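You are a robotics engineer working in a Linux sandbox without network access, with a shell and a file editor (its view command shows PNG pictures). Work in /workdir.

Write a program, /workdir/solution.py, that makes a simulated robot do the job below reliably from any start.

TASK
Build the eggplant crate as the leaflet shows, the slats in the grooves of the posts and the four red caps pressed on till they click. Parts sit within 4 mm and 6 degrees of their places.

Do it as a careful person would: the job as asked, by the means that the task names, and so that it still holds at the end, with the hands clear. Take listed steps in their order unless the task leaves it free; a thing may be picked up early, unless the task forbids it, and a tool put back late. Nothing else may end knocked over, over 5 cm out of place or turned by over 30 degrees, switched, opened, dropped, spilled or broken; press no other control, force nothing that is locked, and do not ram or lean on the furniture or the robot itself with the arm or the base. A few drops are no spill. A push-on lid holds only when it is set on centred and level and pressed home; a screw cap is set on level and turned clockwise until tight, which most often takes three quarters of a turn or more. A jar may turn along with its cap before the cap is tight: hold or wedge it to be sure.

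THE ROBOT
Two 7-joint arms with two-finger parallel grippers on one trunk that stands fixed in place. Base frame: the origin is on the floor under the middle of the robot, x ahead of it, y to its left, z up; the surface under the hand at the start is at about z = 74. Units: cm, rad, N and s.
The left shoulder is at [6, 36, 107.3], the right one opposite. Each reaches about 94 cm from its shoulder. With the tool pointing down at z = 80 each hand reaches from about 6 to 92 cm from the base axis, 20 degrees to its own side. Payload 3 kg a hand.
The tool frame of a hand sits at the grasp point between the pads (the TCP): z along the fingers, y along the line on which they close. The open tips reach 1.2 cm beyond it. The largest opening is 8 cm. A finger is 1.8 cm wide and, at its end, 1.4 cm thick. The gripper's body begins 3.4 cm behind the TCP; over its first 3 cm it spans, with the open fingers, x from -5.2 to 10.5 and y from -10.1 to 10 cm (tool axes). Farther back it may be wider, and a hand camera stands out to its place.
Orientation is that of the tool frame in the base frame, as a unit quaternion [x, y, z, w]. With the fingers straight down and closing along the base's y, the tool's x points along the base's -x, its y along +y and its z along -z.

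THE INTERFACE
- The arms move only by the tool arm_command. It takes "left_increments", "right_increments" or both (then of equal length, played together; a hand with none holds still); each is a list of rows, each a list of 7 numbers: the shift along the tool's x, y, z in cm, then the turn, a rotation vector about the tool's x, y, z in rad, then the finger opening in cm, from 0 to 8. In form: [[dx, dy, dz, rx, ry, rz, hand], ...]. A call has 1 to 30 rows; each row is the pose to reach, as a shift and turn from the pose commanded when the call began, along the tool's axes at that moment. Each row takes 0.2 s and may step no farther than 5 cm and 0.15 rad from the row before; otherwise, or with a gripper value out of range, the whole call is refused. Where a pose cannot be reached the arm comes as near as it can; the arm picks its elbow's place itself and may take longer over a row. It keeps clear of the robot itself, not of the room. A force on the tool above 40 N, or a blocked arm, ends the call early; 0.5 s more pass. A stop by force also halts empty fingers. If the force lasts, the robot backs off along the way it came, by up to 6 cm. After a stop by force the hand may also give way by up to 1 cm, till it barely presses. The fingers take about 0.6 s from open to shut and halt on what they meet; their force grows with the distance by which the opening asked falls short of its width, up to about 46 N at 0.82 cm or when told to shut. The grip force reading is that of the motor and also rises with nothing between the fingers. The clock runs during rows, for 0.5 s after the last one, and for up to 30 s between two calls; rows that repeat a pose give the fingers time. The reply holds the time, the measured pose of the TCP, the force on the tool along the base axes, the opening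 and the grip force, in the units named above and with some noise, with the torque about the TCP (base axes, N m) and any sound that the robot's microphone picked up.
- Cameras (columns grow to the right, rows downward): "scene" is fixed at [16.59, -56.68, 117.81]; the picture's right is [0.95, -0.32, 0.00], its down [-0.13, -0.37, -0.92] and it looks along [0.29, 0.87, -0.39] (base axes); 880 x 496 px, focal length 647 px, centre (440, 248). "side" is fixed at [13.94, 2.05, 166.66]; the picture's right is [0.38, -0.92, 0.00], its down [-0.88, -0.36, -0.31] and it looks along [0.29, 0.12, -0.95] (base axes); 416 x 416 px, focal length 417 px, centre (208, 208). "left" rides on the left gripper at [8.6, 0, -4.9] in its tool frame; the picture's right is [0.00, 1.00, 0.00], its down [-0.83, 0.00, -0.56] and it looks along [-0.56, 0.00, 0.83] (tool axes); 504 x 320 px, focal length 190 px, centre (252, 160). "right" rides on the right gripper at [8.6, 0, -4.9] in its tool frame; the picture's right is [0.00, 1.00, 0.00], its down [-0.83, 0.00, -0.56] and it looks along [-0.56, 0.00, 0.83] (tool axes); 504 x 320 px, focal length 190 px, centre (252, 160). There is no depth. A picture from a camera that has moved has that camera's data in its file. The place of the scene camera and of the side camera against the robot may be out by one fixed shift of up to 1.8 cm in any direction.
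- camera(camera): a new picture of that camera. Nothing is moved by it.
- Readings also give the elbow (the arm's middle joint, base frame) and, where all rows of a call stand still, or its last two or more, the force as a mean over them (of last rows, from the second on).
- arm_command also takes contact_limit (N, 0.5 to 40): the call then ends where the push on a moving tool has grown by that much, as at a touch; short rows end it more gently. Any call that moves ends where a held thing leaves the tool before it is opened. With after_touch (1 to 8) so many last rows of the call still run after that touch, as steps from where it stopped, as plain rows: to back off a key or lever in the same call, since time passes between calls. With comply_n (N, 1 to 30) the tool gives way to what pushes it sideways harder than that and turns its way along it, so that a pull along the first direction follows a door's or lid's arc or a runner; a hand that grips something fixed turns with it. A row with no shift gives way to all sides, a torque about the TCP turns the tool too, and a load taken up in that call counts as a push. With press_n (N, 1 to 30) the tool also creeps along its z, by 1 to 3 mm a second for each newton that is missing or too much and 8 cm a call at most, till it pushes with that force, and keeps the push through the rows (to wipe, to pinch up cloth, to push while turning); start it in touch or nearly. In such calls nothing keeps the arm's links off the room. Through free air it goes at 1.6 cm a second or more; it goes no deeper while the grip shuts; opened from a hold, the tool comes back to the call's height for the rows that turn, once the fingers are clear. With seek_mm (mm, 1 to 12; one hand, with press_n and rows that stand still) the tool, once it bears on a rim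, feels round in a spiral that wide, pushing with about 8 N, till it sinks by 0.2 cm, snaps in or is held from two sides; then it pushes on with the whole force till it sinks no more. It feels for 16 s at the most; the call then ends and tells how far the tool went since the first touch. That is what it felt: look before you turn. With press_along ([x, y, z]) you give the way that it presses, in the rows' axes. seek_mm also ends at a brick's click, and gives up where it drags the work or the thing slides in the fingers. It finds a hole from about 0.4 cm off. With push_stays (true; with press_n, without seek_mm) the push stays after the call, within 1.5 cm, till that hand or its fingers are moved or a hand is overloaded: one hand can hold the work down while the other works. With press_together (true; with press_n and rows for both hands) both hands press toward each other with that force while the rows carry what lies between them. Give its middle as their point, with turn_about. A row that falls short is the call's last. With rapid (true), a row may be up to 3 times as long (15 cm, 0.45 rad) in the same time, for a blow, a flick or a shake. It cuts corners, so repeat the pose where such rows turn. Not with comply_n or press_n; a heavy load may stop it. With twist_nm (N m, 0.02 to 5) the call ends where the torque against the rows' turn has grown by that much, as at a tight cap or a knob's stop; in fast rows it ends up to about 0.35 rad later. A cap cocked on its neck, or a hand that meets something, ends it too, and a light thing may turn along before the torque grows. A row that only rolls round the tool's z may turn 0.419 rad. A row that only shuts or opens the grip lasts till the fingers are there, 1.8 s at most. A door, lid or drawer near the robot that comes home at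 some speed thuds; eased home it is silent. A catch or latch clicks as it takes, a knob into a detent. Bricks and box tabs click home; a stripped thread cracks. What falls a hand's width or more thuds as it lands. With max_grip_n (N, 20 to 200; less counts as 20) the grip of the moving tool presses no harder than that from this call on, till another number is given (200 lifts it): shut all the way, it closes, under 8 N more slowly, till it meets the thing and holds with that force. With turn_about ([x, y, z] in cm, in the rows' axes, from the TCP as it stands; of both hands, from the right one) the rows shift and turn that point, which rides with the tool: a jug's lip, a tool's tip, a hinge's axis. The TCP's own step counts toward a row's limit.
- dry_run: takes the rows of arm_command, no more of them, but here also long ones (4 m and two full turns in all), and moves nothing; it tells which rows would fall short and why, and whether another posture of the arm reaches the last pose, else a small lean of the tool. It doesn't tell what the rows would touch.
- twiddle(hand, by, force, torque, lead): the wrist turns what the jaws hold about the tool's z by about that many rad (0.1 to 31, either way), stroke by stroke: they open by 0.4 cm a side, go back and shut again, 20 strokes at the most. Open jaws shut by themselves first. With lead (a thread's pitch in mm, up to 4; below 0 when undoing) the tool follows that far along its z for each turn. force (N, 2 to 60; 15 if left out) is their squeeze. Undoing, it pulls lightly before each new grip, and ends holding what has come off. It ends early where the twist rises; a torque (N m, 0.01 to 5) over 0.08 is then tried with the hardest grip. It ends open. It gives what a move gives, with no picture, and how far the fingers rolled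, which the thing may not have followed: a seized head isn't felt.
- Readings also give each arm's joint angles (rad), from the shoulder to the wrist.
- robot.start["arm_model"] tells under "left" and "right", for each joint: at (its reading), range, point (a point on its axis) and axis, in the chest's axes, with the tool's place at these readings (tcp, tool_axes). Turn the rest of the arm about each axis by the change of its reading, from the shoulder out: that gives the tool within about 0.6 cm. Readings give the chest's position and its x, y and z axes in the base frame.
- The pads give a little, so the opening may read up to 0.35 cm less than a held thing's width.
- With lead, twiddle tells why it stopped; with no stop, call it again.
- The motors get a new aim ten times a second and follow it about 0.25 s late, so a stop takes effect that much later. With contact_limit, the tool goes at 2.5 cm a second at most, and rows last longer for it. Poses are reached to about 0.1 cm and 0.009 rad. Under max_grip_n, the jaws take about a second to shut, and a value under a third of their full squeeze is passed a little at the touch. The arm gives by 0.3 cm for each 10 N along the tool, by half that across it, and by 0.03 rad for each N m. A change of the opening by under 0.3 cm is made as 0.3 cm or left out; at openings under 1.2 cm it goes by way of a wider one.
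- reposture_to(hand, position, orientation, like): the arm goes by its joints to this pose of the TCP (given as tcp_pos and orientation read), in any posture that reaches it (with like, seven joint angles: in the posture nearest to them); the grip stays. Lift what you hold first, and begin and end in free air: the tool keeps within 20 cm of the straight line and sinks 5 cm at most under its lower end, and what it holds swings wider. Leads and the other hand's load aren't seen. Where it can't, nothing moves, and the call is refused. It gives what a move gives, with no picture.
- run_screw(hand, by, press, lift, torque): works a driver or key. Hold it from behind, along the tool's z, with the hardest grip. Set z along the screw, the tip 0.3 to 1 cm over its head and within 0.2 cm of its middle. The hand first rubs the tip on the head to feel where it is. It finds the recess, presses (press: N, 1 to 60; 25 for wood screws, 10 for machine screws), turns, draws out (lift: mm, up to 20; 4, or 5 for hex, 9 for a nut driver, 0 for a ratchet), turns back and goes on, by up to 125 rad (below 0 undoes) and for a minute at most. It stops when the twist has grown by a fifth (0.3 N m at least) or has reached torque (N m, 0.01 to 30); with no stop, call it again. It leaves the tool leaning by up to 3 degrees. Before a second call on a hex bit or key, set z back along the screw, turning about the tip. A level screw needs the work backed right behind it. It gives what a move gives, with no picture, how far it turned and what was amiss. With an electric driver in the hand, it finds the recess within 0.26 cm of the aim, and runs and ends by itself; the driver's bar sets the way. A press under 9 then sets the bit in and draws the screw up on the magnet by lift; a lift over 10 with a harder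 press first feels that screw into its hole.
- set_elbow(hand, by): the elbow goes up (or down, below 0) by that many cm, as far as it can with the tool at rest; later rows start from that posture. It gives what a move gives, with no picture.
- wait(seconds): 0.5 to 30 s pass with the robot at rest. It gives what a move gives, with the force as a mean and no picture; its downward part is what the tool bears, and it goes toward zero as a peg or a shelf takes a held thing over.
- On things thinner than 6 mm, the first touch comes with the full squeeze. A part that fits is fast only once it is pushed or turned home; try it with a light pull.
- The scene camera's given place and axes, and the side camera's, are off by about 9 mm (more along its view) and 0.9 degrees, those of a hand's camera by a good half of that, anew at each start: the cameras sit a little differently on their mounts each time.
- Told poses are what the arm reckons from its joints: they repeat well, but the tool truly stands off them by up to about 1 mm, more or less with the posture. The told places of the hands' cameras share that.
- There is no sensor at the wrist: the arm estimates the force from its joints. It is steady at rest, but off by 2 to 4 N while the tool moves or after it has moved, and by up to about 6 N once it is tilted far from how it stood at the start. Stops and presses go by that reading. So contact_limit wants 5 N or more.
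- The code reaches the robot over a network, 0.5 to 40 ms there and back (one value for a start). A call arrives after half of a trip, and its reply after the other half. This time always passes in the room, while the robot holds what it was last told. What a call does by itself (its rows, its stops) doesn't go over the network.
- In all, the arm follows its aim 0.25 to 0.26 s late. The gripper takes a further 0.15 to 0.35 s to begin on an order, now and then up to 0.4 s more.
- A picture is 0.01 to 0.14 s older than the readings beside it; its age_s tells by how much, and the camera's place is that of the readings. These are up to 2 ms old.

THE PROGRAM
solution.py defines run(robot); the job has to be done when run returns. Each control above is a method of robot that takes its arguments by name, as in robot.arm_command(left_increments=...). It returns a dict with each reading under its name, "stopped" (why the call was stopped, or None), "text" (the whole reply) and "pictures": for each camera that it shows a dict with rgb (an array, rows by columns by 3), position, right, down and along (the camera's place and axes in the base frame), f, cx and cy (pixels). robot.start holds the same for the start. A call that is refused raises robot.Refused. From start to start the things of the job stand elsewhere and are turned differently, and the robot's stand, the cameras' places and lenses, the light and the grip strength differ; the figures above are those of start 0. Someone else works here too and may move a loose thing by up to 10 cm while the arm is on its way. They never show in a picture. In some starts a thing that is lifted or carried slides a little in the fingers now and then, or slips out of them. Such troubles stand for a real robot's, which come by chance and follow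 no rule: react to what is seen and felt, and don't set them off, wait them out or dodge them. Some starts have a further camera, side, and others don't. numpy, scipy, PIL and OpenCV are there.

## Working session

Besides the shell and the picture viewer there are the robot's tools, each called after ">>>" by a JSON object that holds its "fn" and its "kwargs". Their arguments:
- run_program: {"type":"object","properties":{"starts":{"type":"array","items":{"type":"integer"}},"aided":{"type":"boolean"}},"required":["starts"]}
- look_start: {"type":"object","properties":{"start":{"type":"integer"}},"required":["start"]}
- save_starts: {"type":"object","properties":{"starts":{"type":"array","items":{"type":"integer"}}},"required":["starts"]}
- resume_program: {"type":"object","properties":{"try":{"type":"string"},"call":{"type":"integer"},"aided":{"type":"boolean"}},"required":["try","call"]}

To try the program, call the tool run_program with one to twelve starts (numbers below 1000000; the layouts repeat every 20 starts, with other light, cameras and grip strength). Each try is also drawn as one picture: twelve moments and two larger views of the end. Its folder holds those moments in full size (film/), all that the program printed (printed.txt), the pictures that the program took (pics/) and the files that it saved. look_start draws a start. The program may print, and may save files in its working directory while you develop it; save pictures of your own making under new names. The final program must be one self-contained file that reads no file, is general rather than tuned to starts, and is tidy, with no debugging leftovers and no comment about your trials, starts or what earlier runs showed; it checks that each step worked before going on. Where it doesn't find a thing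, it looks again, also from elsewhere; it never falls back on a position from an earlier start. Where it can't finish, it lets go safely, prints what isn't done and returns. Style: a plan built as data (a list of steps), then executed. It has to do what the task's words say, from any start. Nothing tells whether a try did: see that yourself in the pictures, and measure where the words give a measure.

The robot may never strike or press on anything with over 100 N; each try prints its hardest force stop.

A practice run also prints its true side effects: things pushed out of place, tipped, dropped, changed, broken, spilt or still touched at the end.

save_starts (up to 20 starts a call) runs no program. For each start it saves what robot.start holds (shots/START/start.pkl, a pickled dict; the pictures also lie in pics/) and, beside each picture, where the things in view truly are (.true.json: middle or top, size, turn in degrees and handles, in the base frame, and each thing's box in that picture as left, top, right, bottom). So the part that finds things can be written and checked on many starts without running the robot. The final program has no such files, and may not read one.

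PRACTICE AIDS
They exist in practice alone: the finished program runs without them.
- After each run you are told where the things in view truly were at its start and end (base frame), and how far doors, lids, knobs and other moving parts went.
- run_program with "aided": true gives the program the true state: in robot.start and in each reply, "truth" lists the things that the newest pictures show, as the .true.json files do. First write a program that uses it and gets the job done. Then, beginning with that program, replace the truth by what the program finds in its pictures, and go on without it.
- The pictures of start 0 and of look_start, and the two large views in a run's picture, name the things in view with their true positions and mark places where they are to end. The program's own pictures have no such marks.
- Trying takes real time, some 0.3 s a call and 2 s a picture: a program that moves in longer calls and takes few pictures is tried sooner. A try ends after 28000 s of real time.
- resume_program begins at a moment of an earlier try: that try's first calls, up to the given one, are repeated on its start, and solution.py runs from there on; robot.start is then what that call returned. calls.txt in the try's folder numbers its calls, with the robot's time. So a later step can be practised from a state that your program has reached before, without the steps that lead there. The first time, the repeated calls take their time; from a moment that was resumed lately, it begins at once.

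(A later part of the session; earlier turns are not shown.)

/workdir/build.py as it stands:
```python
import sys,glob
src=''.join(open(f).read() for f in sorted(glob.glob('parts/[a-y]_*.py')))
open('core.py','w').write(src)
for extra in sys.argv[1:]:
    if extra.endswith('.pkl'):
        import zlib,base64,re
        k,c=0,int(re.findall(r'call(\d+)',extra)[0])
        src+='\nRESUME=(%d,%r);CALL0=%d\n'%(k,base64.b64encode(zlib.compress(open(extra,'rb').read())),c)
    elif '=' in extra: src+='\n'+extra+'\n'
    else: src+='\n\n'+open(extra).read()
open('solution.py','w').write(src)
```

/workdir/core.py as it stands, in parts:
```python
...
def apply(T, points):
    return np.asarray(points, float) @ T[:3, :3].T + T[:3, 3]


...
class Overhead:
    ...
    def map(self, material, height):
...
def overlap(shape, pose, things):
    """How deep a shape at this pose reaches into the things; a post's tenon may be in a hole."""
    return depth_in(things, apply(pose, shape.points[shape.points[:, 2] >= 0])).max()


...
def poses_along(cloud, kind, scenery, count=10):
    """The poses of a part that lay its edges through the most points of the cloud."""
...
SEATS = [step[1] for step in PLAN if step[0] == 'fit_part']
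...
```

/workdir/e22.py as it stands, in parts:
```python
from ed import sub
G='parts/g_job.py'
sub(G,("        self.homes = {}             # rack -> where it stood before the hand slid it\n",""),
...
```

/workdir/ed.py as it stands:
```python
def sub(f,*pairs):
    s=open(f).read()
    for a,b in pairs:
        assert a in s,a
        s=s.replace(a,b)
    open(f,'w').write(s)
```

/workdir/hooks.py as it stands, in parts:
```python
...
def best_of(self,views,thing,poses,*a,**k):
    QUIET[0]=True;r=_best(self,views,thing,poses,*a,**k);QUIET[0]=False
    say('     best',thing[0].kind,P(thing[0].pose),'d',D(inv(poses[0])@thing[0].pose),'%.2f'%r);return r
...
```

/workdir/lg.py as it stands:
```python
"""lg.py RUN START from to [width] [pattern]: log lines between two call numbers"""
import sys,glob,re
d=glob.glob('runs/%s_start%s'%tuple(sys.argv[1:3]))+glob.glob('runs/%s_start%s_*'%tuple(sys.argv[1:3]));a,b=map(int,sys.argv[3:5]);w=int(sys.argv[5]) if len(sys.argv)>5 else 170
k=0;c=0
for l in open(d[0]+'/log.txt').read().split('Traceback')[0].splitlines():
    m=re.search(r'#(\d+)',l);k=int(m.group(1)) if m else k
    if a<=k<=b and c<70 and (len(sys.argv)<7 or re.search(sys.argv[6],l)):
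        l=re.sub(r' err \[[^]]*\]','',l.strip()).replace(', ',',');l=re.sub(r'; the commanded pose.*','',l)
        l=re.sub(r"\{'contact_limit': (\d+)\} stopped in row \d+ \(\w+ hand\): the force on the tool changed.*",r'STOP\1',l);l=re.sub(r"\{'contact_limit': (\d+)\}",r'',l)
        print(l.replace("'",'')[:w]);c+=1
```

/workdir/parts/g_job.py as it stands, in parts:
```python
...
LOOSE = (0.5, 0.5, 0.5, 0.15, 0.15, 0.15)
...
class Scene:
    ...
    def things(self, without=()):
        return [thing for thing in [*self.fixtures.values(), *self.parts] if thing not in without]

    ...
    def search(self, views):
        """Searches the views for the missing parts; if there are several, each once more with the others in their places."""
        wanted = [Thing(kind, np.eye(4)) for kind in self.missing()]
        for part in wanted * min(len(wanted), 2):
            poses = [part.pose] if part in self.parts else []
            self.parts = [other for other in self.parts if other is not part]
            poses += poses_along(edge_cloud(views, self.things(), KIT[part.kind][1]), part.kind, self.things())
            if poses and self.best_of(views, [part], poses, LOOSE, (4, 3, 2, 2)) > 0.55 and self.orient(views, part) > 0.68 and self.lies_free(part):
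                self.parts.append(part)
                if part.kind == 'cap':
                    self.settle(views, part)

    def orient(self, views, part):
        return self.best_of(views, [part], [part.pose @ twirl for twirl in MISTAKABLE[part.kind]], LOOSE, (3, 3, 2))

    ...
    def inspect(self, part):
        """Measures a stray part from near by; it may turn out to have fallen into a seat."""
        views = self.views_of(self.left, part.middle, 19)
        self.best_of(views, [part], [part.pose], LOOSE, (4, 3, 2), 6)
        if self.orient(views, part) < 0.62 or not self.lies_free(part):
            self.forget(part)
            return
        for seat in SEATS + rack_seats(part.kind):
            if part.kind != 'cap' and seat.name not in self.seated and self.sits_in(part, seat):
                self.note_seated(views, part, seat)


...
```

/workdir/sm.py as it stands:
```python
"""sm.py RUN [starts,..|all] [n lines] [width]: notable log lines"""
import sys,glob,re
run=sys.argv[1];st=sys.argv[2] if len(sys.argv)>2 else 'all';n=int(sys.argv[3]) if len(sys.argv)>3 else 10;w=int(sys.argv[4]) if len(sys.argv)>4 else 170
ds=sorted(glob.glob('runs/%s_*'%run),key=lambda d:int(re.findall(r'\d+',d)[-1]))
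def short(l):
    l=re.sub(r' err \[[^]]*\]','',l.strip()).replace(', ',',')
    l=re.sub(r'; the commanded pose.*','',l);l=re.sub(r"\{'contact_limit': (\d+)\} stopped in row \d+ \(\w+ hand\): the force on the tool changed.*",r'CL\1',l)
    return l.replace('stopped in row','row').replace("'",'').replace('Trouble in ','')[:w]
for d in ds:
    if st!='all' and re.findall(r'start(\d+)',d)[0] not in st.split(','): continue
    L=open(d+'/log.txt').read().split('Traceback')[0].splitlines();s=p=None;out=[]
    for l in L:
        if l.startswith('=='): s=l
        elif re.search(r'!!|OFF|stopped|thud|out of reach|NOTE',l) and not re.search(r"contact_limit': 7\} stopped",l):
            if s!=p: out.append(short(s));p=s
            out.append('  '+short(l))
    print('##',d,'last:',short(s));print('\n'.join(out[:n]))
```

>>> {"fn": "resume_program", "kwargs": {"try": "020_start3", "call": 223, "aided": true}}

```text
start 3: the program ran to its end; ended at 837 s after 224 calls; force stops 0; side effects: none; picture: runs/021_start3/film.png
truly, at the start (base frame, cm): crate floor middle [58.2, 21.5, 75.6], turned -87.0 degrees; corner post middle [42.0, 29.8, 80.1], turned -79.0 degrees; corner post middle [43.0, 24.5, 80.1], turned 11.0 degrees; corner post middle [44.0, 19.2, 80.1], turned -79.0 degrees; corner post middle [44.9, 13.9, 80.1], turned -169.0 degrees; long slat middle [49.4, 50.7, 77.0], turned 23.0 degrees; short slat middle [49.4, 4.4, 77.0], turned 9.0 degrees; long slat middle [50.7, 47.6, 77.0], turned 23.0 degrees; short slat middle [50.0, 1.1, 77.0], turned 9.0 degrees; long slat middle [52.1, 44.5, 77.0], turned 23.0 degrees; short slat middle [50.5, -2.3, 77.0], turned 9.0 degrees; long slat middle [53.4, 41.4, 77.0], turned 23.0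 degrees; short slat middle [51.1, -5.7, 77.0], turned 9.0 degrees; divider middle [51.6, -9.0, 78.9], turned 9.0 degrees; corner cap middle [36.3, 39.9, 74.8], turned 145.0 degrees; corner cap middle [39.1, -2.5, 74.8], turned -55.0 degrees
truly, at the end (base frame, cm): crate floor middle [58.3, 21.4, 75.6], turned -87.0 degrees; corner post middle [65.0, 12.2, 80.0], turned 93.0 degrees; corner post middle [52.6, 11.6, 80.0], turned 3.0 degrees; corner post middle [51.6, 30.5, 80.0], turned -87.0 degrees; corner post middle [64.0, 31.2, 80.0], turned -176.0 degrees; long slat middle [49.4, 50.8, 77.0], turned 23.0 degrees; short slat middle [49.4, 4.4, 77.0], turned 9.0 degrees; long slat middle [50.7, 47.7, 77.0], turned 23.0 degrees; short slat middle [50.0, 1.1, 77.0], turned 9.0 degrees; long slat middle [52.1, 21.1, 78.0], turned -87.0 degrees; short slat middle [50.5, -2.3, 77.0], turned 9.0 degrees; long slat middle [64.5, 21.7, 78.0], turned -87.0 degrees; short slat middle [51.1, -5.7, 77.0], turned 9.0 degrees; divider middle [51.6, -9.0, 78.9], turned 9.0 degrees; corner cap middle [36.3, 39.9, 74.8], turned 145.0 degrees; corner cap middle [39.1, -2.5, 74.8], turned -55.0 degrees
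Mishap: no post can be brought to its place
time 672
```

```bash
cd /workdir && python sm.py 021 3 40 220 2>&1 | head -40; grep -n "best floor" runs/021_start3/log.txt | head -5 | cut -c1-150
```

```text
## runs/021_start3 last: == clear_hands #221 t 668
== fit_part (post,-1,-1) #0 t 272
  NOTE   choose 5.5 rack w0.7   long slat (52.02 21.63 81.87|-86.8 -5.5 -178.5) at [52,21,81,-87,0,0] put [53,41,78,23,-2,5] open 2.0 4.3s
  truth #7 OFF corner post [52.6,11.6,80.0] d[-0.0,0.5,-0.0] tilt 0; LOAD d[0.23,-0.03,0.05] tilt 5/174.3
== take_stock #24 t 315
  truth #83 OFF corner post [51.6,30.6,80.0] d[-12.4,-0.5,0.1] tilt 0
  NOTE stock: missing [post,post] astray [(cap,[34.3,25.1,75.1],12)]
  !! fit_part no post can be brought to its place
== take_stock #92 t 382
  NOTE stock: missing [] astray [(cap,[34.4,25.1,75.1],12)]
9:     best floor (58.27 21.37 74.02|-86.8 -0.1 -0.3) d [-0.03 -0.00 0.03|-0.2 -0.1 0.1] 0.90
36:     best floor (58.28 21.33 74.00|-86.9 -0.1 -0.1) d [0.01 0.00 0.01|-0.0 0.0 0.0] 0.91
95:     best floor (58.25 21.33 74.00|-86.8 -0.1 -0.1) d [-0.00 -0.03 0.00|-0.0 -0.0 0.1] 0.89
```

```bash
cd /workdir && python lg.py 021 3 24 92 150 'best post \(|best corner|NOTE' 2>&1 | head -30
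```

```text
best post (64.99 12.23 75.87|92.5 -0.0 0.1) d [0.03 0.00 0.07|-0.0 -0.2 -0.6] 0.95
best post (63.99 31.14 75.87|-176.6 -0.0 -0.0) d [-0.02 0.00 0.09|-0.0 0.2 -0.1] 0.92
best post (51.53 30.45 75.95|-87.9 -5.9 -0.3) d [0.12 -0.08 -0.01|-0.5 -0.5 -1.0] 0.62
best post (52.54 11.65 75.98|2.7 1.2 6.1) d [-0.03 0.18 0.00|0.8 1.1 -0.3] 0.81
best post (51.61 30.08 76.00|-88.7 -6.6 0.2) d [0.50 -0.01 -0.00|-0.0 -1.1 -1.7] 0.48
best post (51.62 30.16 75.93|0.2 -0.4 -6.1) d [-0.09 0.01 -0.06|0.4 0.3 88.8] 0.49
best post (52.51 11.87 75.71|0.1 0.9 5.8) d [-0.04 0.37 -0.29|0.5 0.5 -2.9] 0.48
best post (52.55 11.81 75.72|-89.2 5.6 -0.7) d [0.03 -0.06 0.02|-0.1 -0.4 -89.3] 0.54
NOTE stock: missing [post,post] astray [(cap,[34.3,25.1,75.1],12)]
```

```bash
cd /workdir && cat > e25.py <<'E'
from ed import sub
G='parts/g_job.py'
sub(G,("""            poses += poses_along(""","""            poses += self.vacancies(part) + poses_along("""),
("""    def orient(self, views, part):""",'''    def vacancies(self, part, within=np.inf):
        """The poses of the empty seats in the crate that the part could be in, as far as they are this near to it."""
        seats = [seat for seat in SEATS if seat.kind == part.kind and seat.name not in self.seated and set(seat.posts) <= set(self.seated)]
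        return [pose for pose in map(self.seat_pose, seats) if np.linalg.norm(apply(pose, part.shape.middle) - part.middle) < within
                and overlap(part.shape, pose, self.things([part])) < 0.4]

    def orient(self, views, part):'''),
("self.best_of(views, [part], [part.pose], LOOSE, (4, 3, 2), 6)","self.best_of(views, [part], [part.pose] + self.vacancies(part, 2), LOOSE, (4, 3, 2), 6)"))
E
python e25.py; python build.py hooks.py "DROPS.update(p={'post':0.15,'short slat':0.2,'long slat':0.2,'cap':0.15},most=3,salt=2)"; python -c "import solution"
```

```text
(no output)
```

>>> {"fn": "run_program", "kwargs": {"starts": [61,65,66,67,68,69,70,71,74,76,77,79], "aided": true}}

```text
start 61: the program ran to its end; ended at 2675 s after 2074 calls; force stops 0; side effects: none; picture: runs/022_start61/film.png
truly, at the start (base frame, cm): crate floor middle [51.1, 14.4, 75.6], turned -89.0 degrees; corner post middle [38.2, 23.8, 80.1], turned -96.0 degrees; corner post middle [37.6, 18.4, 80.1], turned -6.0 degrees; corner post middle [37.1, 13.0, 80.1], turned -96.0 degrees; corner post middle [36.5, 7.7, 80.1], turned 174.0 degrees; long slat middle [47.9, 45.3, 77.0], turned 11.0 degrees; short slat middle [46.8, -1.6, 77.0], turned -4.0 degrees; long slat middle [48.5, 41.9, 77.0], turned 11.0 degrees; short slat middle [46.5, -5.0, 77.0], turned -4.0 degrees; long slat middle [49.2, 38.6, 77.0], turned 11.0 degrees; short slat middle [46.3, -8.3, 77.0], turned -4.0 degrees; long slat middle [49.8, 35.3, 77.0], turned 11.0 degrees; short slat middle [46.0, -11.7, 77.0], turned -4.0 degrees; divider middle [45.8, -15.1, 78.9], turned -4.0 degrees; corner cap middle [33.7, 32.8, 74.8], turned 101.0 degrees; corner cap middle [29.5,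 19.9, 75.2], turned -40.0 degrees
truly, at the end (base frame, cm): crate floor middle [51.2, 14.3, 75.6], turned -89.0 degrees; corner post middle [57.2, 24.0, 80.0], turned -178.0 degrees; corner post middle [45.2, 4.6, 80.0], turned 1.0 degrees; corner post middle [44.7, 23.6, 80.0], turned -89.0 degrees; corner post middle [57.7, 4.9, 80.0], turned 92.0 degrees; long slat middle [45.0, 14.0, 82.4], turned -89.0 degrees; short slat middle [51.4, 4.7, 78.0], turned 1.0 degrees; long slat middle [57.4, 14.3, 82.4], turned -88.0 degrees; short slat middle [50.9, 23.7, 78.0], turned 2.0 degrees; long slat middle [45.0, 14.0, 78.0], turned -89.0 degrees; short slat middle [51.4, 4.7, 82.4], turned 1.0 degrees; long slat middle [57.4, 14.4, 78.0], turned -88.0 degrees; short slat middle [51.0, 23.7, 82.4], turned -178.0 degrees; divider middle [51.1, 14.2, 79.9], turned 1.0 degrees; corner cap middle [44.7, 23.6, 85.6], turned 92.0 degrees; corner cap middle [57.2, 24.0, 85.6], turned 2.0 degrees
Mishap: the post slipped out of the fingers
Mishap: the short slat slipped out of the fingers
Mishap: the left hand has no free way
Mishap: the left hand has no free way
Mishap: the left hand has no free way
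Mishap: the long slat slipped out of the fingers
Mishap: the short slat slipped out of the fingers
solution.py:1026: UserWarning: Gimbal lock detected. Setting third angle to zero since it is not possible to uniquely determine all angles.
  return self.move(line(self.aim, goal, step), **options)
solution.py:1054: UserWarning: Gimbal lock detected. Setting third angle to zero since it is not possible to uniquely determine all angles.
  self.move([self.aim] * 3, opening)
time 3051

start 65: the program ran to its end; ended at 2308 s after 1748 calls; force stops 0; side effects: none; picture: runs/022_start65/film.png
truly, at the start (base frame, cm): crate floor middle [53.1, 20.0, 75.6], turned -88.0 degrees; corner post middle [40.2, 28.4, 80.1], turned -90.0 degrees; corner post middle [40.2, 23.0, 80.1], turned 0.0 degrees; corner post middle [40.2, 17.6, 80.1], turned -90.0 degrees; corner post middle [40.3, 12.2, 80.1], turned -180.0 degrees; long slat middle [51.1, 50.0, 77.0], turned 8.0 degrees; short slat middle [54.3, 4.7, 77.0], turned 1.0 degrees; long slat middle [51.6, 46.6, 77.0], turned 8.0 degrees; short slat middle [54.4, 1.3, 77.0], turned 1.0 degrees; long slat middle [52.0, 43.2, 77.0], turned 8.0 degrees; short slat middle [54.4, -2.1, 77.0], turned 1.0 degrees; long slat middle [52.5, 39.9, 77.0], turned 8.0 degrees; short slat middle [54.5, -5.5, 77.0], turned 1.0 degrees; divider middle [54.5, -8.9, 78.9], turned 1.0 degrees; corner cap middle [32.7, 22.7, 75.2], turned 94.0 degrees; corner cap middle [38.1, 48.7, 74.8], turned -164.0 degrees
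truly, at the end (base frame, cm): crate floor middle [53.2, 20.0, 75.6], turned -88.0 degrees; corner post middle [46.7, 29.2, 80.0], turned -88.0 degrees; corner post middle [59.8, 10.7, 80.0], turned 2.0 degrees; corner post middle [47.4, 10.3, 80.0], turned 1.0 degrees; corner post middle [59.1, 29.7, 80.0], turned -178.0 degrees; long slat middle [51.1, 50.0, 77.0], turned 8.0 degrees; short slat middle [53.8, 10.6, 81.6], turned -178.0 degrees; long slat middle [51.5, 46.6, 77.0], turned 8.0 degrees; short slat middle [54.4, 1.2, 77.0], turned 1.0 degrees; long slat middle [47.1, 19.7, 78.0], turned -88.0 degrees; short slat middle [54.4, -2.2, 77.0], turned 1.0 degrees; long slat middle [59.4, 20.1, 78.0], turned -88.0 degrees; short slat middle [54.5, -5.6, 77.0], turned 1.0 degrees; divider middle [54.5, -9.0, 78.9], turned 1.0 degrees; corner cap middle [31.2, 20.4, 75.0], turned 85.0 degrees; corner cap middle [38.1, 48.7, 74.8], turned -164.0 degrees
Mishap: the post slipped out of the fingers
Mishap: the long slat slipped out of the fingers
Mishap: the short slat does not go in
Mishap: the short slat does not go in
Mishap: the short slat does not go in
Mishap: the short slat slipped out of the fingers
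Mishap: the right hand met the short slat
Mishap: the short slat does not go in
Mishap: the short slat does not go in
Mishap: the short slat does not sit right
Not done: short slat, short slat, long slat, long slat, short slat, short slat, divider, cap, cap, cap, cap
time 2495

start 66: the program ran to its end; ended at 1733 s after 1113 calls; force stops 0; side effects: none; picture: runs/022_start66/film.png
truly, at the start (base frame, cm): crate floor middle [53.4, 14.7, 75.6], turned -84.0 degrees; corner post middle [38.0, 23.9, 80.1], turned -93.0 degrees; corner post middle [37.7, 18.5, 80.1], turned -3.0 degrees; corner post middle [37.5, 13.1, 80.1], turned -93.0 degrees; corner post middle [37.2, 7.7, 80.1], turned 177.0 degrees; long slat middle [50.8, 44.9, 77.0], turned -8.0 degrees; short slat middle [48.3, -4.7, 77.0], turned 25.0 degrees; long slat middle [50.3, 41.5, 77.0], turned -8.0 degrees; short slat middle [49.7, -7.7, 77.0], turned 25.0 degrees; long slat middle [49.9, 38.2, 77.0], turned -8.0 degrees; short slat middle [51.2, -10.8, 77.0], turned 25.0 degrees; long slat middle [49.4, 34.8, 77.0], turned -8.0 degrees; short slat middle [52.7, -13.9, 77.0], turned 25.0 degrees; divider middle [54.1, -16.9, 78.9], turned 25.0 degrees; corner cap middle [33.6, 36.0, 74.8], turned 34.0 degrees; corner cap middle [29.0, 14.7, 75.1], turned -6.0 degrees
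truly, at the end (base frame, cm): crate floor middle [53.5, 14.6, 75.6], turned -84.0 degrees; corner post middle [46.3, 23.4, 80.0], turned -82.0 degrees; corner post middle [48.4, 4.4, 80.0], turned 6.0 degrees; corner post middle [58.7, 24.7, 80.0], turned -174.0 degrees; corner post middle [60.7, 5.8, 80.0], turned 96.0 degrees; long slat middle [47.4, 13.8, 82.4], turned -84.0 degrees; short slat middle [54.5, 5.1, 78.0], turned 6.0 degrees; long slat middle [59.7, 15.2, 78.0], turned -84.0 degrees; short slat middle [52.6, 24.1, 78.0], turned 6.0 degrees; long slat middle [47.4, 13.8, 78.0], turned -84.0 degrees; short slat middle [54.6, 5.1, 82.4], turned -173.0 degrees; long slat middle [59.7, 15.3, 82.4], turned -84.0 degrees; short slat middle [52.6, 24.0, 82.4], turned -174.0 degrees; divider middle [53.5, 14.6, 79.9], turned 6.0 degrees; corner cap middle [46.3, 23.4, 85.6], turned 8.0 degrees; corner cap middle [48.4, 4.4, 85.6], turned 6.0 degrees
Mishap: the long slat slipped out of the fingers
Mishap: the cap slipped out of the fingers
Mishap: the left elbow stopped on its way
Mishap: the left hand stopped on its way
Mishap: the cap does not go in
time 2055

start 67: the program ran to its end; ended at 694 s after 337 calls; force stops 0; side effects: none; picture: runs/022_start67/film.png
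truly, at the start (base frame, cm): crate floor middle [52.2, 19.3, 75.6], turned 178.0 degrees; corner post middle [36.5, 23.8, 80.1], turned -90.0 degrees; corner post middle [36.5, 18.4, 80.1], turned 0.0 degrees; corner post middle [36.5, 13.0, 80.1], turned -90.0 degrees; corner post middle [36.5, 7.6, 80.1], turned -180.0 degrees; long slat middle [43.8, 42.1, 77.0], turned -1.0 degrees; short slat middle [51.4, -2.0, 77.0], turned -2.0 degrees; long slat middle [43.7, 38.7, 77.0], turned -1.0 degrees; short slat middle [51.3, -5.4, 77.0], turned -2.0 degrees; long slat middle [43.7, 35.3, 77.0], turned -1.0 degrees; short slat middle [51.2, -8.8, 77.0], turned -2.0 degrees; long slat middle [43.7, 31.9, 77.0], turned -1.0 degrees; short slat middle [51.1, -12.2, 77.0], turned -2.0 degrees; divider middle [51.0, -15.6, 78.9], turned -2.0 degrees; corner cap middle [32.5, 48.1, 74.8], turned -174.0 degrees; corner cap middle [30.7, 34.7, 74.8], turned -12.0 degrees
truly, at the end (base frame, cm): crate floor middle [52.3, 19.2, 75.6], turned 178.0 degrees; corner post middle [43.1, 25.7, 80.0], turned -92.0 degrees; corner post middle [62.1, 25.0, 80.0], turned 178.0 degrees; corner post middle [42.6, 13.3, 80.0], turned -1.0 degrees; corner post middle [61.6, 12.6, 80.0], turned 88.0 degrees; long slat middle [52.1, 13.0, 78.0], turned -2.0 degrees; short slat middle [51.4, -2.0, 77.0], turned -2.0 degrees; long slat middle [46.5, 9.9, 79.2], turned 84.0 degrees; short slat middle [51.3, -5.4, 77.0], turned -2.0 degrees; long slat middle [45.5, 8.1, 78.8], turned 90.0 degrees; short slat middle [51.2, -8.8, 77.0], turned -2.0 degrees; long slat middle [49.3, 8.5, 78.1], turned 92.0 degrees; short slat middle [51.1, -12.2, 77.0], turned -2.0 degrees; divider middle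 [51.0, -15.6, 78.9], turned -2.0 degrees; corner cap middle [32.5, 48.1, 74.8], turned -174.0 degrees; corner cap middle [30.7, 34.7, 74.8], turned -12.0 degrees
Mishap: the long slat slipped out of the fingers
Mishap: the long slat is not where it was
Mishap: the right hand met the long slat
Mishap: the right hand missed the long slat
Mishap: the right hand met the long slat
Mishap: the right hand met the long slat
Mishap: the right hand missed the long slat
Mishap: the right hand missed the long slat
Not done: long slat, short slat, short slat, long slat, long slat, short slat, short slat, divider, cap, cap, cap, cap
time 849

start 68: the program ran to its end; ended at 1006 s after 519 calls; force stops 0; side effects: none; picture: runs/022_start68/film.png
truly, at the start (base frame, cm): crate floor middle [72.6, 14.5, 75.6], turned -88.0 degrees; corner post middle [56.0, 23.9, 80.1], turned -94.0 degrees; corner post middle [55.7, 18.5, 80.1], turned -4.0 degrees; corner post middle [55.3, 13.1, 80.1], turned -94.0 degrees; corner post middle [55.0, 7.8, 80.1], turned 176.0 degrees; long slat middle [65.8, 41.4, 77.0], turned 1.0 degrees; short slat middle [74.8, -0.7, 77.0], turned -7.0 degrees; long slat middle [65.9, 38.0, 77.0], turned 1.0 degrees; short slat middle [74.4, -4.0, 77.0], turned -7.0 degrees; long slat middle [65.9, 34.6, 77.0], turned 1.0 degrees; short slat middle [74.0, -7.4, 77.0], turned -7.0 degrees; long slat middle [66.0, 31.2, 77.0], turned 1.0 degrees; short slat middle [73.6, -10.8, 77.0], turned -7.0 degrees; divider middle [73.2, -14.2, 78.9], turned -7.0 degrees; corner cap middle [76.6, 48.4, 74.8], turned -167.0 degrees; corner cap middle [50.5, 6.8, 75.2], turned 97.0 degrees
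truly, at the end (base frame, cm): crate floor middle [72.8, 14.4, 75.6], turned -88.0 degrees; corner post middle [66.3, 23.7, 80.0], turned -88.0 degrees; corner post middle [67.0, 4.7, 80.0], turned 2.0 degrees; corner post middle [79.3, 5.1, 80.0], turned 92.0 degrees; corner post middle [78.7, 24.1, 80.0], turned -178.0 degrees; long slat middle [66.6, 14.1, 78.0], turned -88.0 degrees; short slat middle [72.5, 23.9, 78.0], turned 2.0 degrees; long slat middle [79.0, 14.6, 78.0], turned -88.0 degrees; short slat middle [73.2, 4.9, 78.0], turned 2.0 degrees; long slat middle [66.6, 14.1, 82.4], turned -88.0 degrees; short slat middle [72.5, 23.8, 82.4], turned 2.0 degrees; long slat middle [79.0, 14.6, 82.4], turned -88.0 degrees; short slat middle [73.2, 4.9, 82.4], turned 2.0 degrees; divider middle [72.7, 14.4, 79.9], turned 2.0 degrees; corner cap middle [79.3, 5.1, 85.6], turned 2.0 degrees; corner cap middle [78.7, 24.1, 85.6], turned 92.0 degrees
Mishap: the short slat slipped out of the fingers
Mishap: the cap slipped out of the fingers
time 1132

start 69: the program ran to its end; ended at 1159 s after 647 calls; force stops 0; side effects: none; picture: runs/022_start69/film.png
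truly, at the start (base frame, cm): crate floor middle [69.6, 24.8, 75.6], turned -97.0 degrees; corner post middle [52.1, 33.5, 80.1], turned -90.0 degrees; corner post middle [52.2, 28.1, 80.1], turned 0.0 degrees; corner post middle [52.2, 22.7, 80.1], turned -90.0 degrees; corner post middle [52.2, 17.3, 80.1], turned -180.0 degrees; long slat middle [60.0, 55.5, 77.0], turned 7.0 degrees; short slat middle [56.7, 9.7, 77.0], turned 0.0 degrees; long slat middle [60.4, 52.1, 77.0], turned 7.0 degrees; short slat middle [56.7, 6.3, 77.0], turned 0.0 degrees; long slat middle [60.8, 48.8, 77.0], turned 7.0 degrees; short slat middle [56.7, 2.9, 77.0], turned 0.0 degrees; long slat middle [61.2, 45.4, 77.0], turned 7.0 degrees; short slat middle [56.7, -0.5, 77.0], turned 0.0 degrees; divider middle [56.7, -3.9, 78.9], turned 0.0 degrees; corner cap middle [44.6, 46.5, 74.8], turned 55.0 degrees; corner cap middle [45.1, 32.4, 75.2], turned 38.0 degrees
truly, at the end (base frame, cm): crate floor middle [69.9, 24.9, 75.6], turned -97.0 degrees; corner post middle [74.9, 14.7, 80.0], turned 83.0 degrees; corner post middle [62.6, 16.2, 80.0], turned -7.0 degrees; corner post middle [65.0, 35.1, 80.0], turned -97.0 degrees; corner post middle [77.3, 33.6, 80.0], turned 173.0 degrees; long slat middle [76.1, 24.1, 82.4], turned -97.0 degrees; short slat middle [71.2, 34.3, 78.0], turned -7.0 degrees; long slat middle [63.8, 25.8, 82.4], turned -97.0 degrees; short slat middle [68.8, 15.5, 78.0], turned -7.0 degrees; long slat middle [63.8, 25.7, 78.0], turned -97.0 degrees; short slat middle [68.8, 15.5, 82.4], turned -7.0 degrees; long slat middle [76.2, 24.2, 78.0], turned -97.0 degrees; short slat middle [71.2, 34.3, 82.4], turned -7.0 degrees; divider middle [70.0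, 24.9, 79.9], turned -7.0 degrees; corner cap middle [77.3, 33.6, 85.6], turned 83.0 degrees; corner cap middle [74.9, 14.7, 85.6], turned -8.0 degrees
Mishap: the post slipped out of the fingers
Mishap: the short slat slipped out of the fingers
Mishap: the cap slipped out of the fingers
time 1345

start 70: the program ran to its end; ended at 1176 s after 660 calls; force stops 0; side effects: none; picture: runs/022_start70/film.png
truly, at the start (base frame, cm): crate floor middle [49.2, 14.4, 75.6], turned -86.0 degrees; corner post middle [36.8, 23.3, 80.1], turned -90.0 degrees; corner post middle [36.8, 17.9, 80.1], turned 0.0 degrees; corner post middle [36.8, 12.5, 80.1], turned -90.0 degrees; corner post middle [36.8, 7.1, 80.1], turned 180.0 degrees; long slat middle [46.6, 46.6, 77.0], turned 9.0 degrees; short slat middle [52.2, -3.5, 77.0], turned 32.0 degrees; long slat middle [47.2, 43.2, 77.0], turned 9.0 degrees; short slat middle [54.0, -6.4, 77.0], turned 32.0 degrees; long slat middle [47.7, 39.8, 77.0], turned 9.0 degrees; short slat middle [55.8, -9.3, 77.0], turned 32.0 degrees; long slat middle [48.2, 36.5, 77.0], turned 9.0 degrees; short slat middle [57.6, -12.2, 77.0], turned 32.0 degrees; divider middle [59.3, -15.1, 78.9], turned 32.0 degrees; corner cap middle [26.8, 13.7, 75.0], turned 45.0 degrees; corner cap middle [33.6, 43.1, 74.8], turned 85.0 degrees
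truly, at the end (base frame, cm): crate floor middle [49.3, 14.4, 75.6], turned -87.0 degrees; corner post middle [42.6, 23.5, 80.0], turned -85.0 degrees; corner post middle [43.7, 4.6, 80.0], turned 3.0 degrees; corner post middle [56.1, 5.3, 80.0], turned 93.0 degrees; corner post middle [55.0, 24.3, 80.0], turned -177.0 degrees; long slat middle [55.6, 14.8, 82.4], turned -86.0 degrees; short slat middle [48.9, 24.0, 78.0], turned 4.0 degrees; long slat middle [43.2, 14.1, 82.4], turned -86.0 degrees; short slat middle [50.0, 5.0, 78.0], turned 3.0 degrees; long slat middle [43.2, 14.1, 78.0], turned -87.0 degrees; short slat middle [50.0, 5.0, 82.4], turned 3.0 degrees; long slat middle [55.6, 14.9, 78.0], turned -87.0 degrees; short slat middle [48.8, 23.9, 82.4], turned 4.0 degrees; divider middle [49.5, 14.4, 79.9], turned 4.0 degrees; corner cap middle [43.7, 4.6, 85.6], turned 3.0 degrees; corner cap middle [56.1, 5.3, 85.6], turned 94.0 degrees
Mishap: the short slat slipped out of the fingers
Mishap: the long slat slipped out of the fingers
Mishap: the short slat slipped out of the fingers
time 1372

start 71: the program ran to its end; ended at 1111 s after 545 calls; force stops 0; side effects: none; picture: runs/022_start71/film.png
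truly, at the start (base frame, cm): crate floor middle [68.2, 20.0, 75.6], turned -98.0 degrees; corner post middle [54.3, 27.0, 80.1], turned -88.0 degrees; corner post middle [54.4, 21.6, 80.1], turned 2.0 degrees; corner post middle [54.6, 16.2, 80.1], turned -88.0 degrees; corner post middle [54.7, 10.8, 80.1], turned -178.0 degrees; long slat middle [64.9, 48.3, 77.0], turned 20.0 degrees; short slat middle [66.6, 0.9, 77.0], turned 20.0 degrees; long slat middle [66.0, 45.1, 77.0], turned 20.0 degrees; short slat middle [67.7, -2.3, 77.0], turned 20.0 degrees; long slat middle [67.2, 41.9, 77.0], turned 20.0 degrees; short slat middle [68.9, -5.5, 77.0], turned 20.0 degrees; long slat middle [68.3, 38.7, 77.0], turned 20.0 degrees; short slat middle [70.1, -8.7, 77.0], turned 20.0 degrees; divider middle [71.3, -11.9, 78.9], turned 20.0 degrees; corner cap middle [49.8, -5.4, 74.8], turned 35.0 degrees; corner cap middle [50.1, 33.7, 74.8], turned 18.0 degrees
truly, at the end (base frame, cm): crate floor middle [68.3, 20.1, 75.6], turned -98.0 degrees; corner post middle [63.5, 30.4, 80.0], turned -98.0 degrees; corner post middle [60.9, 11.6, 80.0], turned -8.0 degrees; corner post middle [75.8, 28.7, 80.0], turned 172.0 degrees; corner post middle [73.2, 9.8, 80.0], turned 82.0 degrees; long slat middle [74.5, 19.2, 82.4], turned -98.0 degrees; short slat middle [69.7, 29.5, 78.0], turned 172.0 degrees; long slat middle [62.3, 21.0, 82.4], turned 82.0 degrees; short slat middle [67.1, 10.6, 78.0], turned -8.0 degrees; long slat middle [62.3, 21.0, 78.0], turned -98.0 degrees; short slat middle [67.1, 10.6, 82.4], turned 172.0 degrees; long slat middle [74.5, 19.2, 78.0], turned -98.0 degrees; short slat middle [69.7, 29.5, 82.4], turned 172.0 degrees; divider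 middle [68.3, 20.1, 79.9], turned 172.0 degrees; corner cap middle [63.5, 30.4, 85.6], turned -8.0 degrees; corner cap middle [73.2, 9.8, 85.6], turned -8.0 degrees
Mishap: the post slipped out of the fingers
Mishap: the long slat slipped out of the fingers
Mishap: the long slat slipped out of the fingers
time 1278

start 74: the program ran to its end; ended at 1374 s after 703 calls; force stops 0; side effects: none; picture: runs/022_start74/film.png
truly, at the start (base frame, cm): crate floor middle [63.6, 16.5, 75.6], turned -87.0 degrees; corner post middle [50.8, 23.4, 80.1], turned -91.0 degrees; corner post middle [50.8, 18.0, 80.1], turned -1.0 degrees; corner post middle [50.7, 12.6, 80.1], turned -91.0 degrees; corner post middle [50.6, 7.2, 80.1], turned 179.0 degrees; long slat middle [58.3, 41.3, 77.0], turned 1.0 degrees; short slat middle [60.8, -4.3, 77.0], turned 19.0 degrees; long slat middle [58.3, 37.9, 77.0], turned 1.0 degrees; short slat middle [61.9, -7.5, 77.0], turned 19.0 degrees; long slat middle [58.4, 34.5, 77.0], turned 1.0 degrees; short slat middle [63.0, -10.7, 77.0], turned 19.0 degrees; long slat middle [58.5, 31.1, 77.0], turned 1.0 degrees; short slat middle [64.1, -13.9, 77.0], turned 19.0 degrees; divider middle [65.2, -17.1, 78.9], turned 19.0 degrees; corner cap middle [43.9, 32.6, 74.8], turned 151.0 degrees; corner cap middle [41.7, 24.3, 75.1], turned -118.0 degrees
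truly, at the end (base frame, cm): crate floor middle [63.6, 16.5, 75.6], turned -87.0 degrees; corner post middle [69.3, 26.3, 80.0], turned -176.0 degrees; corner post middle [57.9, 6.6, 80.0], turned 4.0 degrees; corner post middle [56.9, 25.6, 80.0], turned -87.0 degrees; corner post middle [70.3, 7.3, 80.0], turned 93.0 degrees; long slat middle [69.8, 16.8, 78.0], turned -87.0 degrees; short slat middle [64.2, 7.0, 78.0], turned 3.0 degrees; long slat middle [57.4, 16.1, 78.0], turned -87.0 degrees; short slat middle [63.0, 25.9, 78.0], turned 3.0 degrees; long slat middle [57.4, 16.1, 82.4], turned -87.0 degrees; short slat middle [63.0, 26.0, 82.4], turned -177.0 degrees; long slat middle [69.8, 16.8, 82.4], turned 93.0 degrees; short slat middle [64.2, 7.0, 82.4], turned 3.0 degrees; divider middle [63.6, 16.4, 79.9], turned 3.0 degrees; corner cap middle [69.3, 26.3, 85.6], turned -177.0 degrees; corner cap middle [56.9, 25.6, 85.6], turned -87.0 degrees
Mishap: the short slat slipped out of the fingers
Mishap: the long slat slipped out of the fingers
solution.py:1054: UserWarning: Gimbal lock detected. Setting third angle to zero since it is not possible to uniquely determine all angles.
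  self.move([self.aim] * 3, opening)
solution.py:1026: UserWarning: Gimbal lock detected. Setting third angle to zero since it is not possible to uniquely determine all angles.
  return self.move(line(self.aim, goal, step), **options)
time 1730

start 76: the program ran to its end; ended at 1830 s after 984 calls; force stops 0; side effects: cr cap2 on the floor; picture: runs/022_start76/film.png
truly, at the start (base frame, cm): crate floor middle [63.3, 18.9, 75.6], turned -89.0 degrees; corner post middle [51.5, 28.8, 80.1], turned -90.0 degrees; corner post middle [51.5, 23.4, 80.1], turned 0.0 degrees; corner post middle [51.5, 18.0, 80.1], turned -90.0 degrees; corner post middle [51.5, 12.6, 80.1], turned -180.0 degrees; long slat middle [64.5, 50.7, 77.0], turned 16.0 degrees; short slat middle [57.6, 1.3, 77.0], turned 34.0 degrees; long slat middle [65.5, 47.4, 77.0], turned 16.0 degrees; short slat middle [59.5, -1.6, 77.0], turned 34.0 degrees; long slat middle [66.4, 44.1, 77.0], turned 16.0 degrees; short slat middle [61.3, -4.4, 77.0], turned 34.0 degrees; long slat middle [67.4, 40.9, 77.0], turned 16.0 degrees; short slat middle [63.2, -7.2, 77.0], turned 34.0 degrees; divider middle [65.1, -10.1, 78.9], turned 34.0 degrees; corner cap middle [50.2, 46.6, 74.8], turned 43.0 degrees; corner cap middle [45.1, 7.0, 74.8], turned 51.0 degrees
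truly, at the end (base frame, cm): crate floor middle [63.4, 19.0, 75.6], turned -89.0 degrees; corner post middle [57.0, 28.4, 80.0], turned -89.0 degrees; corner post middle [57.4, 9.3, 80.0], turned 1.0 degrees; corner post middle [69.4, 28.5, 80.0], turned -179.0 degrees; corner post middle [69.8, 9.6, 80.0], turned 91.0 degrees; long slat middle [57.1, 19.0, 82.4], turned -89.0 degrees; short slat middle [63.6, 9.5, 78.0], turned 1.0 degrees; long slat middle [69.6, 19.0, 82.4], turned -89.0 degrees; short slat middle [63.3, 28.5, 78.0], turned 1.0 degrees; long slat middle [57.1, 18.9, 78.0], turned -89.0 degrees; short slat middle [63.6, 9.4, 82.4], turned 1.0 degrees; long slat middle [69.6, 19.1, 78.0], turned -89.0 degrees; short slat middle [63.2, 28.5, 82.4], turned 1.0 degrees; divider middle [63.4, 19.0, 79.9], turned 1.0 degrees; corner cap middle [57.4, 9.3, 85.6], turned 0.0 degrees; corner cap middle [69.4, 28.5, 85.6], turned 91.0 degrees
Mishap: the short slat slipped out of the fingers
Mishap: the short slat slipped out of the fingers
Mishap: the divider is not where it was
Mishap: the cap slipped out of the fingers
Mishap: no cap can be brought to its place
Mishap: no cap can be brought to its place
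Mishap: no cap can be brought to its place
Mishap: no cap can be brought to its place
Mishap: no cap can be brought to its place
Mishap: no cap can be brought to its place
Mishap: no cap can be brought to its place
Mishap: no cap can be brought to its place
Not done: cap
time 1869

start 77: the program ran to its end; ended at 3222 s after 2093 calls; force stops 0; side effects: none; picture: runs/022_start77/film.png
truly, at the start (base frame, cm): crate floor middle [58.9, 15.5, 75.6], turned -92.0 degrees; corner post middle [46.5, 23.8, 80.1], turned -90.0 degrees; corner post middle [46.5, 18.4, 80.1], turned 0.0 degrees; corner post middle [46.5, 13.0, 80.1], turned -90.0 degrees; corner post middle [46.5, 7.6, 80.1], turned -180.0 degrees; long slat middle [55.8, 44.3, 77.0], turned 3.0 degrees; short slat middle [58.7, -0.8, 77.0], turned -10.0 degrees; long slat middle [55.9, 40.9, 77.0], turned 3.0 degrees; short slat middle [58.1, -4.2, 77.0], turned -10.0 degrees; long slat middle [56.1, 37.5, 77.0], turned 3.0 degrees; short slat middle [57.5, -7.5, 77.0], turned -10.0 degrees; long slat middle [56.2, 34.1, 77.0], turned 3.0 degrees; short slat middle [56.9, -10.8, 77.0], turned -10.0 degrees; divider middle [56.3, -14.2, 78.9], turned -10.0 degrees; corner cap middle [38.7, 31.5, 74.8], turned 159.0 degrees; corner cap middle [39.5, 43.1, 74.8], turned 138.0 degrees
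truly, at the end (base frame, cm): crate floor middle [58.9, 15.6, 75.6], turned -92.0 degrees; corner post middle [64.6, 5.9, 80.0], turned 87.0 degrees; corner post middle [52.2, 6.4, 80.0], turned -2.0 degrees; corner post middle [53.1, 25.4, 80.0], turned -93.0 degrees; corner post middle [65.5, 24.8, 80.0], turned 177.0 degrees; long slat middle [65.1, 15.4, 82.4], turned -92.0 degrees; short slat middle [59.3, 25.1, 78.0], turned -2.0 degrees; long slat middle [52.6, 15.8, 82.4], turned -92.0 degrees; short slat middle [58.5, 6.2, 78.0], turned -2.0 degrees; long slat middle [65.0, 15.4, 78.0], turned -93.0 degrees; short slat middle [59.2, 25.1, 82.4], turned 177.0 degrees; long slat middle [52.7, 15.9, 78.0], turned -92.0 degrees; short slat middle [63.2, -9.0, 77.0], turned -8.0 degrees; divider middle [62.6, -12.7, 78.9], turned -8.0 degrees; corner cap middle [38.7, 31.5, 74.8], turned 159.0 degrees; corner cap middle [39.5, 43.1, 74.8], turned 138.0 degrees
Mishap: the short slat slipped out of the fingers
Mishap: the long slat slipped out of the fingers
Mishap: no short slat can be brought to its place
Mishap: the short slat slipped out of the fingers
Mishap: no short slat can be brought to its place
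Mishap: no short slat can be brought to its place
Mishap: no short slat can be brought to its place
Mishap: no short slat can be brought to its place
Mishap: no short slat can be brought to its place
Mishap: no short slat can be brought to its place
Mishap: no short slat can be brought to its place
Mishap: no short slat can be brought to its place
Not done: short slat, divider, cap, cap, cap, cap
time 3417

start 79: the program ran to its end; ended at 1150 s after 564 calls; force stops 0; side effects: none; picture: runs/022_start79/film.png
truly, at the start (base frame, cm): crate floor middle [59.5, 15.0, 75.6], turned -88.0 degrees; corner post middle [46.5, 23.8, 80.1], turned -90.0 degrees; corner post middle [46.5, 18.4, 80.1], turned 0.0 degrees; corner post middle [46.5, 13.0, 80.1], turned -90.0 degrees; corner post middle [46.5, 7.6, 80.1], turned -180.0 degrees; long slat middle [53.2, 41.9, 77.0], turned -5.0 degrees; short slat middle [54.0, -4.8, 77.0], turned 0.0 degrees; long slat middle [52.9, 38.5, 77.0], turned -5.0 degrees; short slat middle [53.9, -8.2, 77.0], turned 0.0 degrees; long slat middle [52.6, 35.1, 77.0], turned -5.0 degrees; short slat middle [53.9, -11.6, 77.0], turned 0.0 degrees; long slat middle [52.3, 31.7, 77.0], turned -5.0 degrees; short slat middle [53.9, -15.0, 77.0], turned 0.0 degrees; divider middle [53.9, -18.4, 78.9], turned 0.0 degrees; corner cap middle [39.3, 28.8, 74.8], turned 166.0 degrees; corner cap middle [42.1, -4.7, 74.8], turned 127.0 degrees
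truly, at the end (base frame, cm): crate floor middle [59.9, 14.9, 75.6], turned -88.0 degrees; corner post middle [53.4, 24.2, 80.0], turned -88.0 degrees; corner post middle [54.0, 5.2, 80.0], turned 2.0 degrees; corner post middle [65.8, 24.5, 80.0], turned -178.0 degrees; corner post middle [66.4, 5.5, 80.0], turned 92.0 degrees; long slat middle [66.1, 15.0, 78.0], turned -88.0 degrees; short slat middle [60.3, 5.4, 78.0], turned 1.0 degrees; long slat middle [53.7, 14.8, 78.0], turned -88.0 degrees; short slat middle [59.7, 24.4, 78.0], turned 1.0 degrees; long slat middle [53.7, 14.6, 82.4], turned -88.0 degrees; short slat middle [60.3, 5.3, 82.4], turned 2.0 degrees; long slat middle [66.1, 15.0, 82.4], turned -88.0 degrees; short slat middle [59.7, 24.3, 82.4], turned 2.0 degrees; divider middle [60.0, 14.9, 79.9], turned 2.0 degrees; corner cap middle [54.0, 5.2, 85.6], turned 91.0 degrees; corner cap middle [66.4, 5.5, 85.6], turned 92.0 degrees
Mishap: the long slat slipped out of the fingers
Mishap: the short slat slipped out of the fingers
Mishap: the long slat slipped out of the fingers
time 1357
```

```bash
cd /workdir; python sm.py 022 67 50 210 2>&1 | head -50
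```

```text
## runs/022_start67 last: == clear_hands #333 t 842
== fit_part (post,-1,1) #60 t 247
  #81 l (42.96 25.67 84.30|-91.5 15.2 0.4) w 2.41 F [-1.18,1.37,1.45] ey 33 CL9
== fit_part (long slat,1,0) #157 t 419
  NOTE drop long slat row 5 of 14
  !! fit_part the long slat slipped out of the fingers
== take_stock #166 t 431
  truth #170 OFF long slat [46.4,34.0,77.1] d[2.7,-1.3,0.1] tilt 43
  NOTE stock: missing [] astray [(long slat,[45.0,34.3,76.2],107)]
== fit_part (long slat,1,0) #221 t 557
  NOTE   choose 23.4 right hand w3.4 rough shallow long slat (44.98 36.36 76.80|0.0 -3.7 107.1) at [45,34,76,-171,-3,20] put [47,10,99,-78,-23,9] open 6.6 6.7s
  !! fit_part the long slat is not where it was
== take_stock #224 t 568
  truth #246 OFF long slat [43.7,35.7,77.0] d[-0.0,0.5,0.0] tilt 11
  NOTE stock: missing [] astray [(long slat,[43.5,34.2,76.0],107)]
== fit_part (long slat,1,0) #255 t 604
  NOTE   choose 24.9 right hand w3.4 rough shallow long slat (43.53 36.33 76.65|-0.4 -1.9 106.7) at [50,34,76,-180,0,10] put [47,16,99,-88,-12,13] open 6.6 2.9s
== hand_over right hand  #261 t 623
  #270 r (47.05 -0.37 99.05|-0.3 30.1 89.7) w 2.61 F [-5.6,-3.3,3.1] ey -56 CL8
  !! hand_over the right hand met the long slat
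  !! fit_part the right hand met the long slat
== hand_over right hand  #273 t 664
  !! hand_over the right hand missed the long slat
  !! recover the right hand missed the long slat
== hand_over right hand  #286 t 705
  #294 r (47.02 -0.69 99.00|0.2 0.0 90.0) w 2.64 F [-4.2,-3.6,2.7] ey -58 CL8
  !! hand_over the right hand met the long slat
  !! recover the right hand met the long slat
== hand_over right hand  #296 t 733
  #304 r (47.04 -0.93 98.99|-0.0 0.2 89.9) w 2.57 F [-4.2,-3.4,2.5] ey -58 CL8
  !! hand_over the right hand met the long slat
  !! recover the right hand met the long slat
== hand_over right hand  #306 t 764
  !! hand_over the right hand missed the long slat
  !! recover the right hand missed the long slat
== hand_over right hand  #319 t 799
  !! hand_over the right hand missed the long slat
  !! recover the right hand missed the long slat
```

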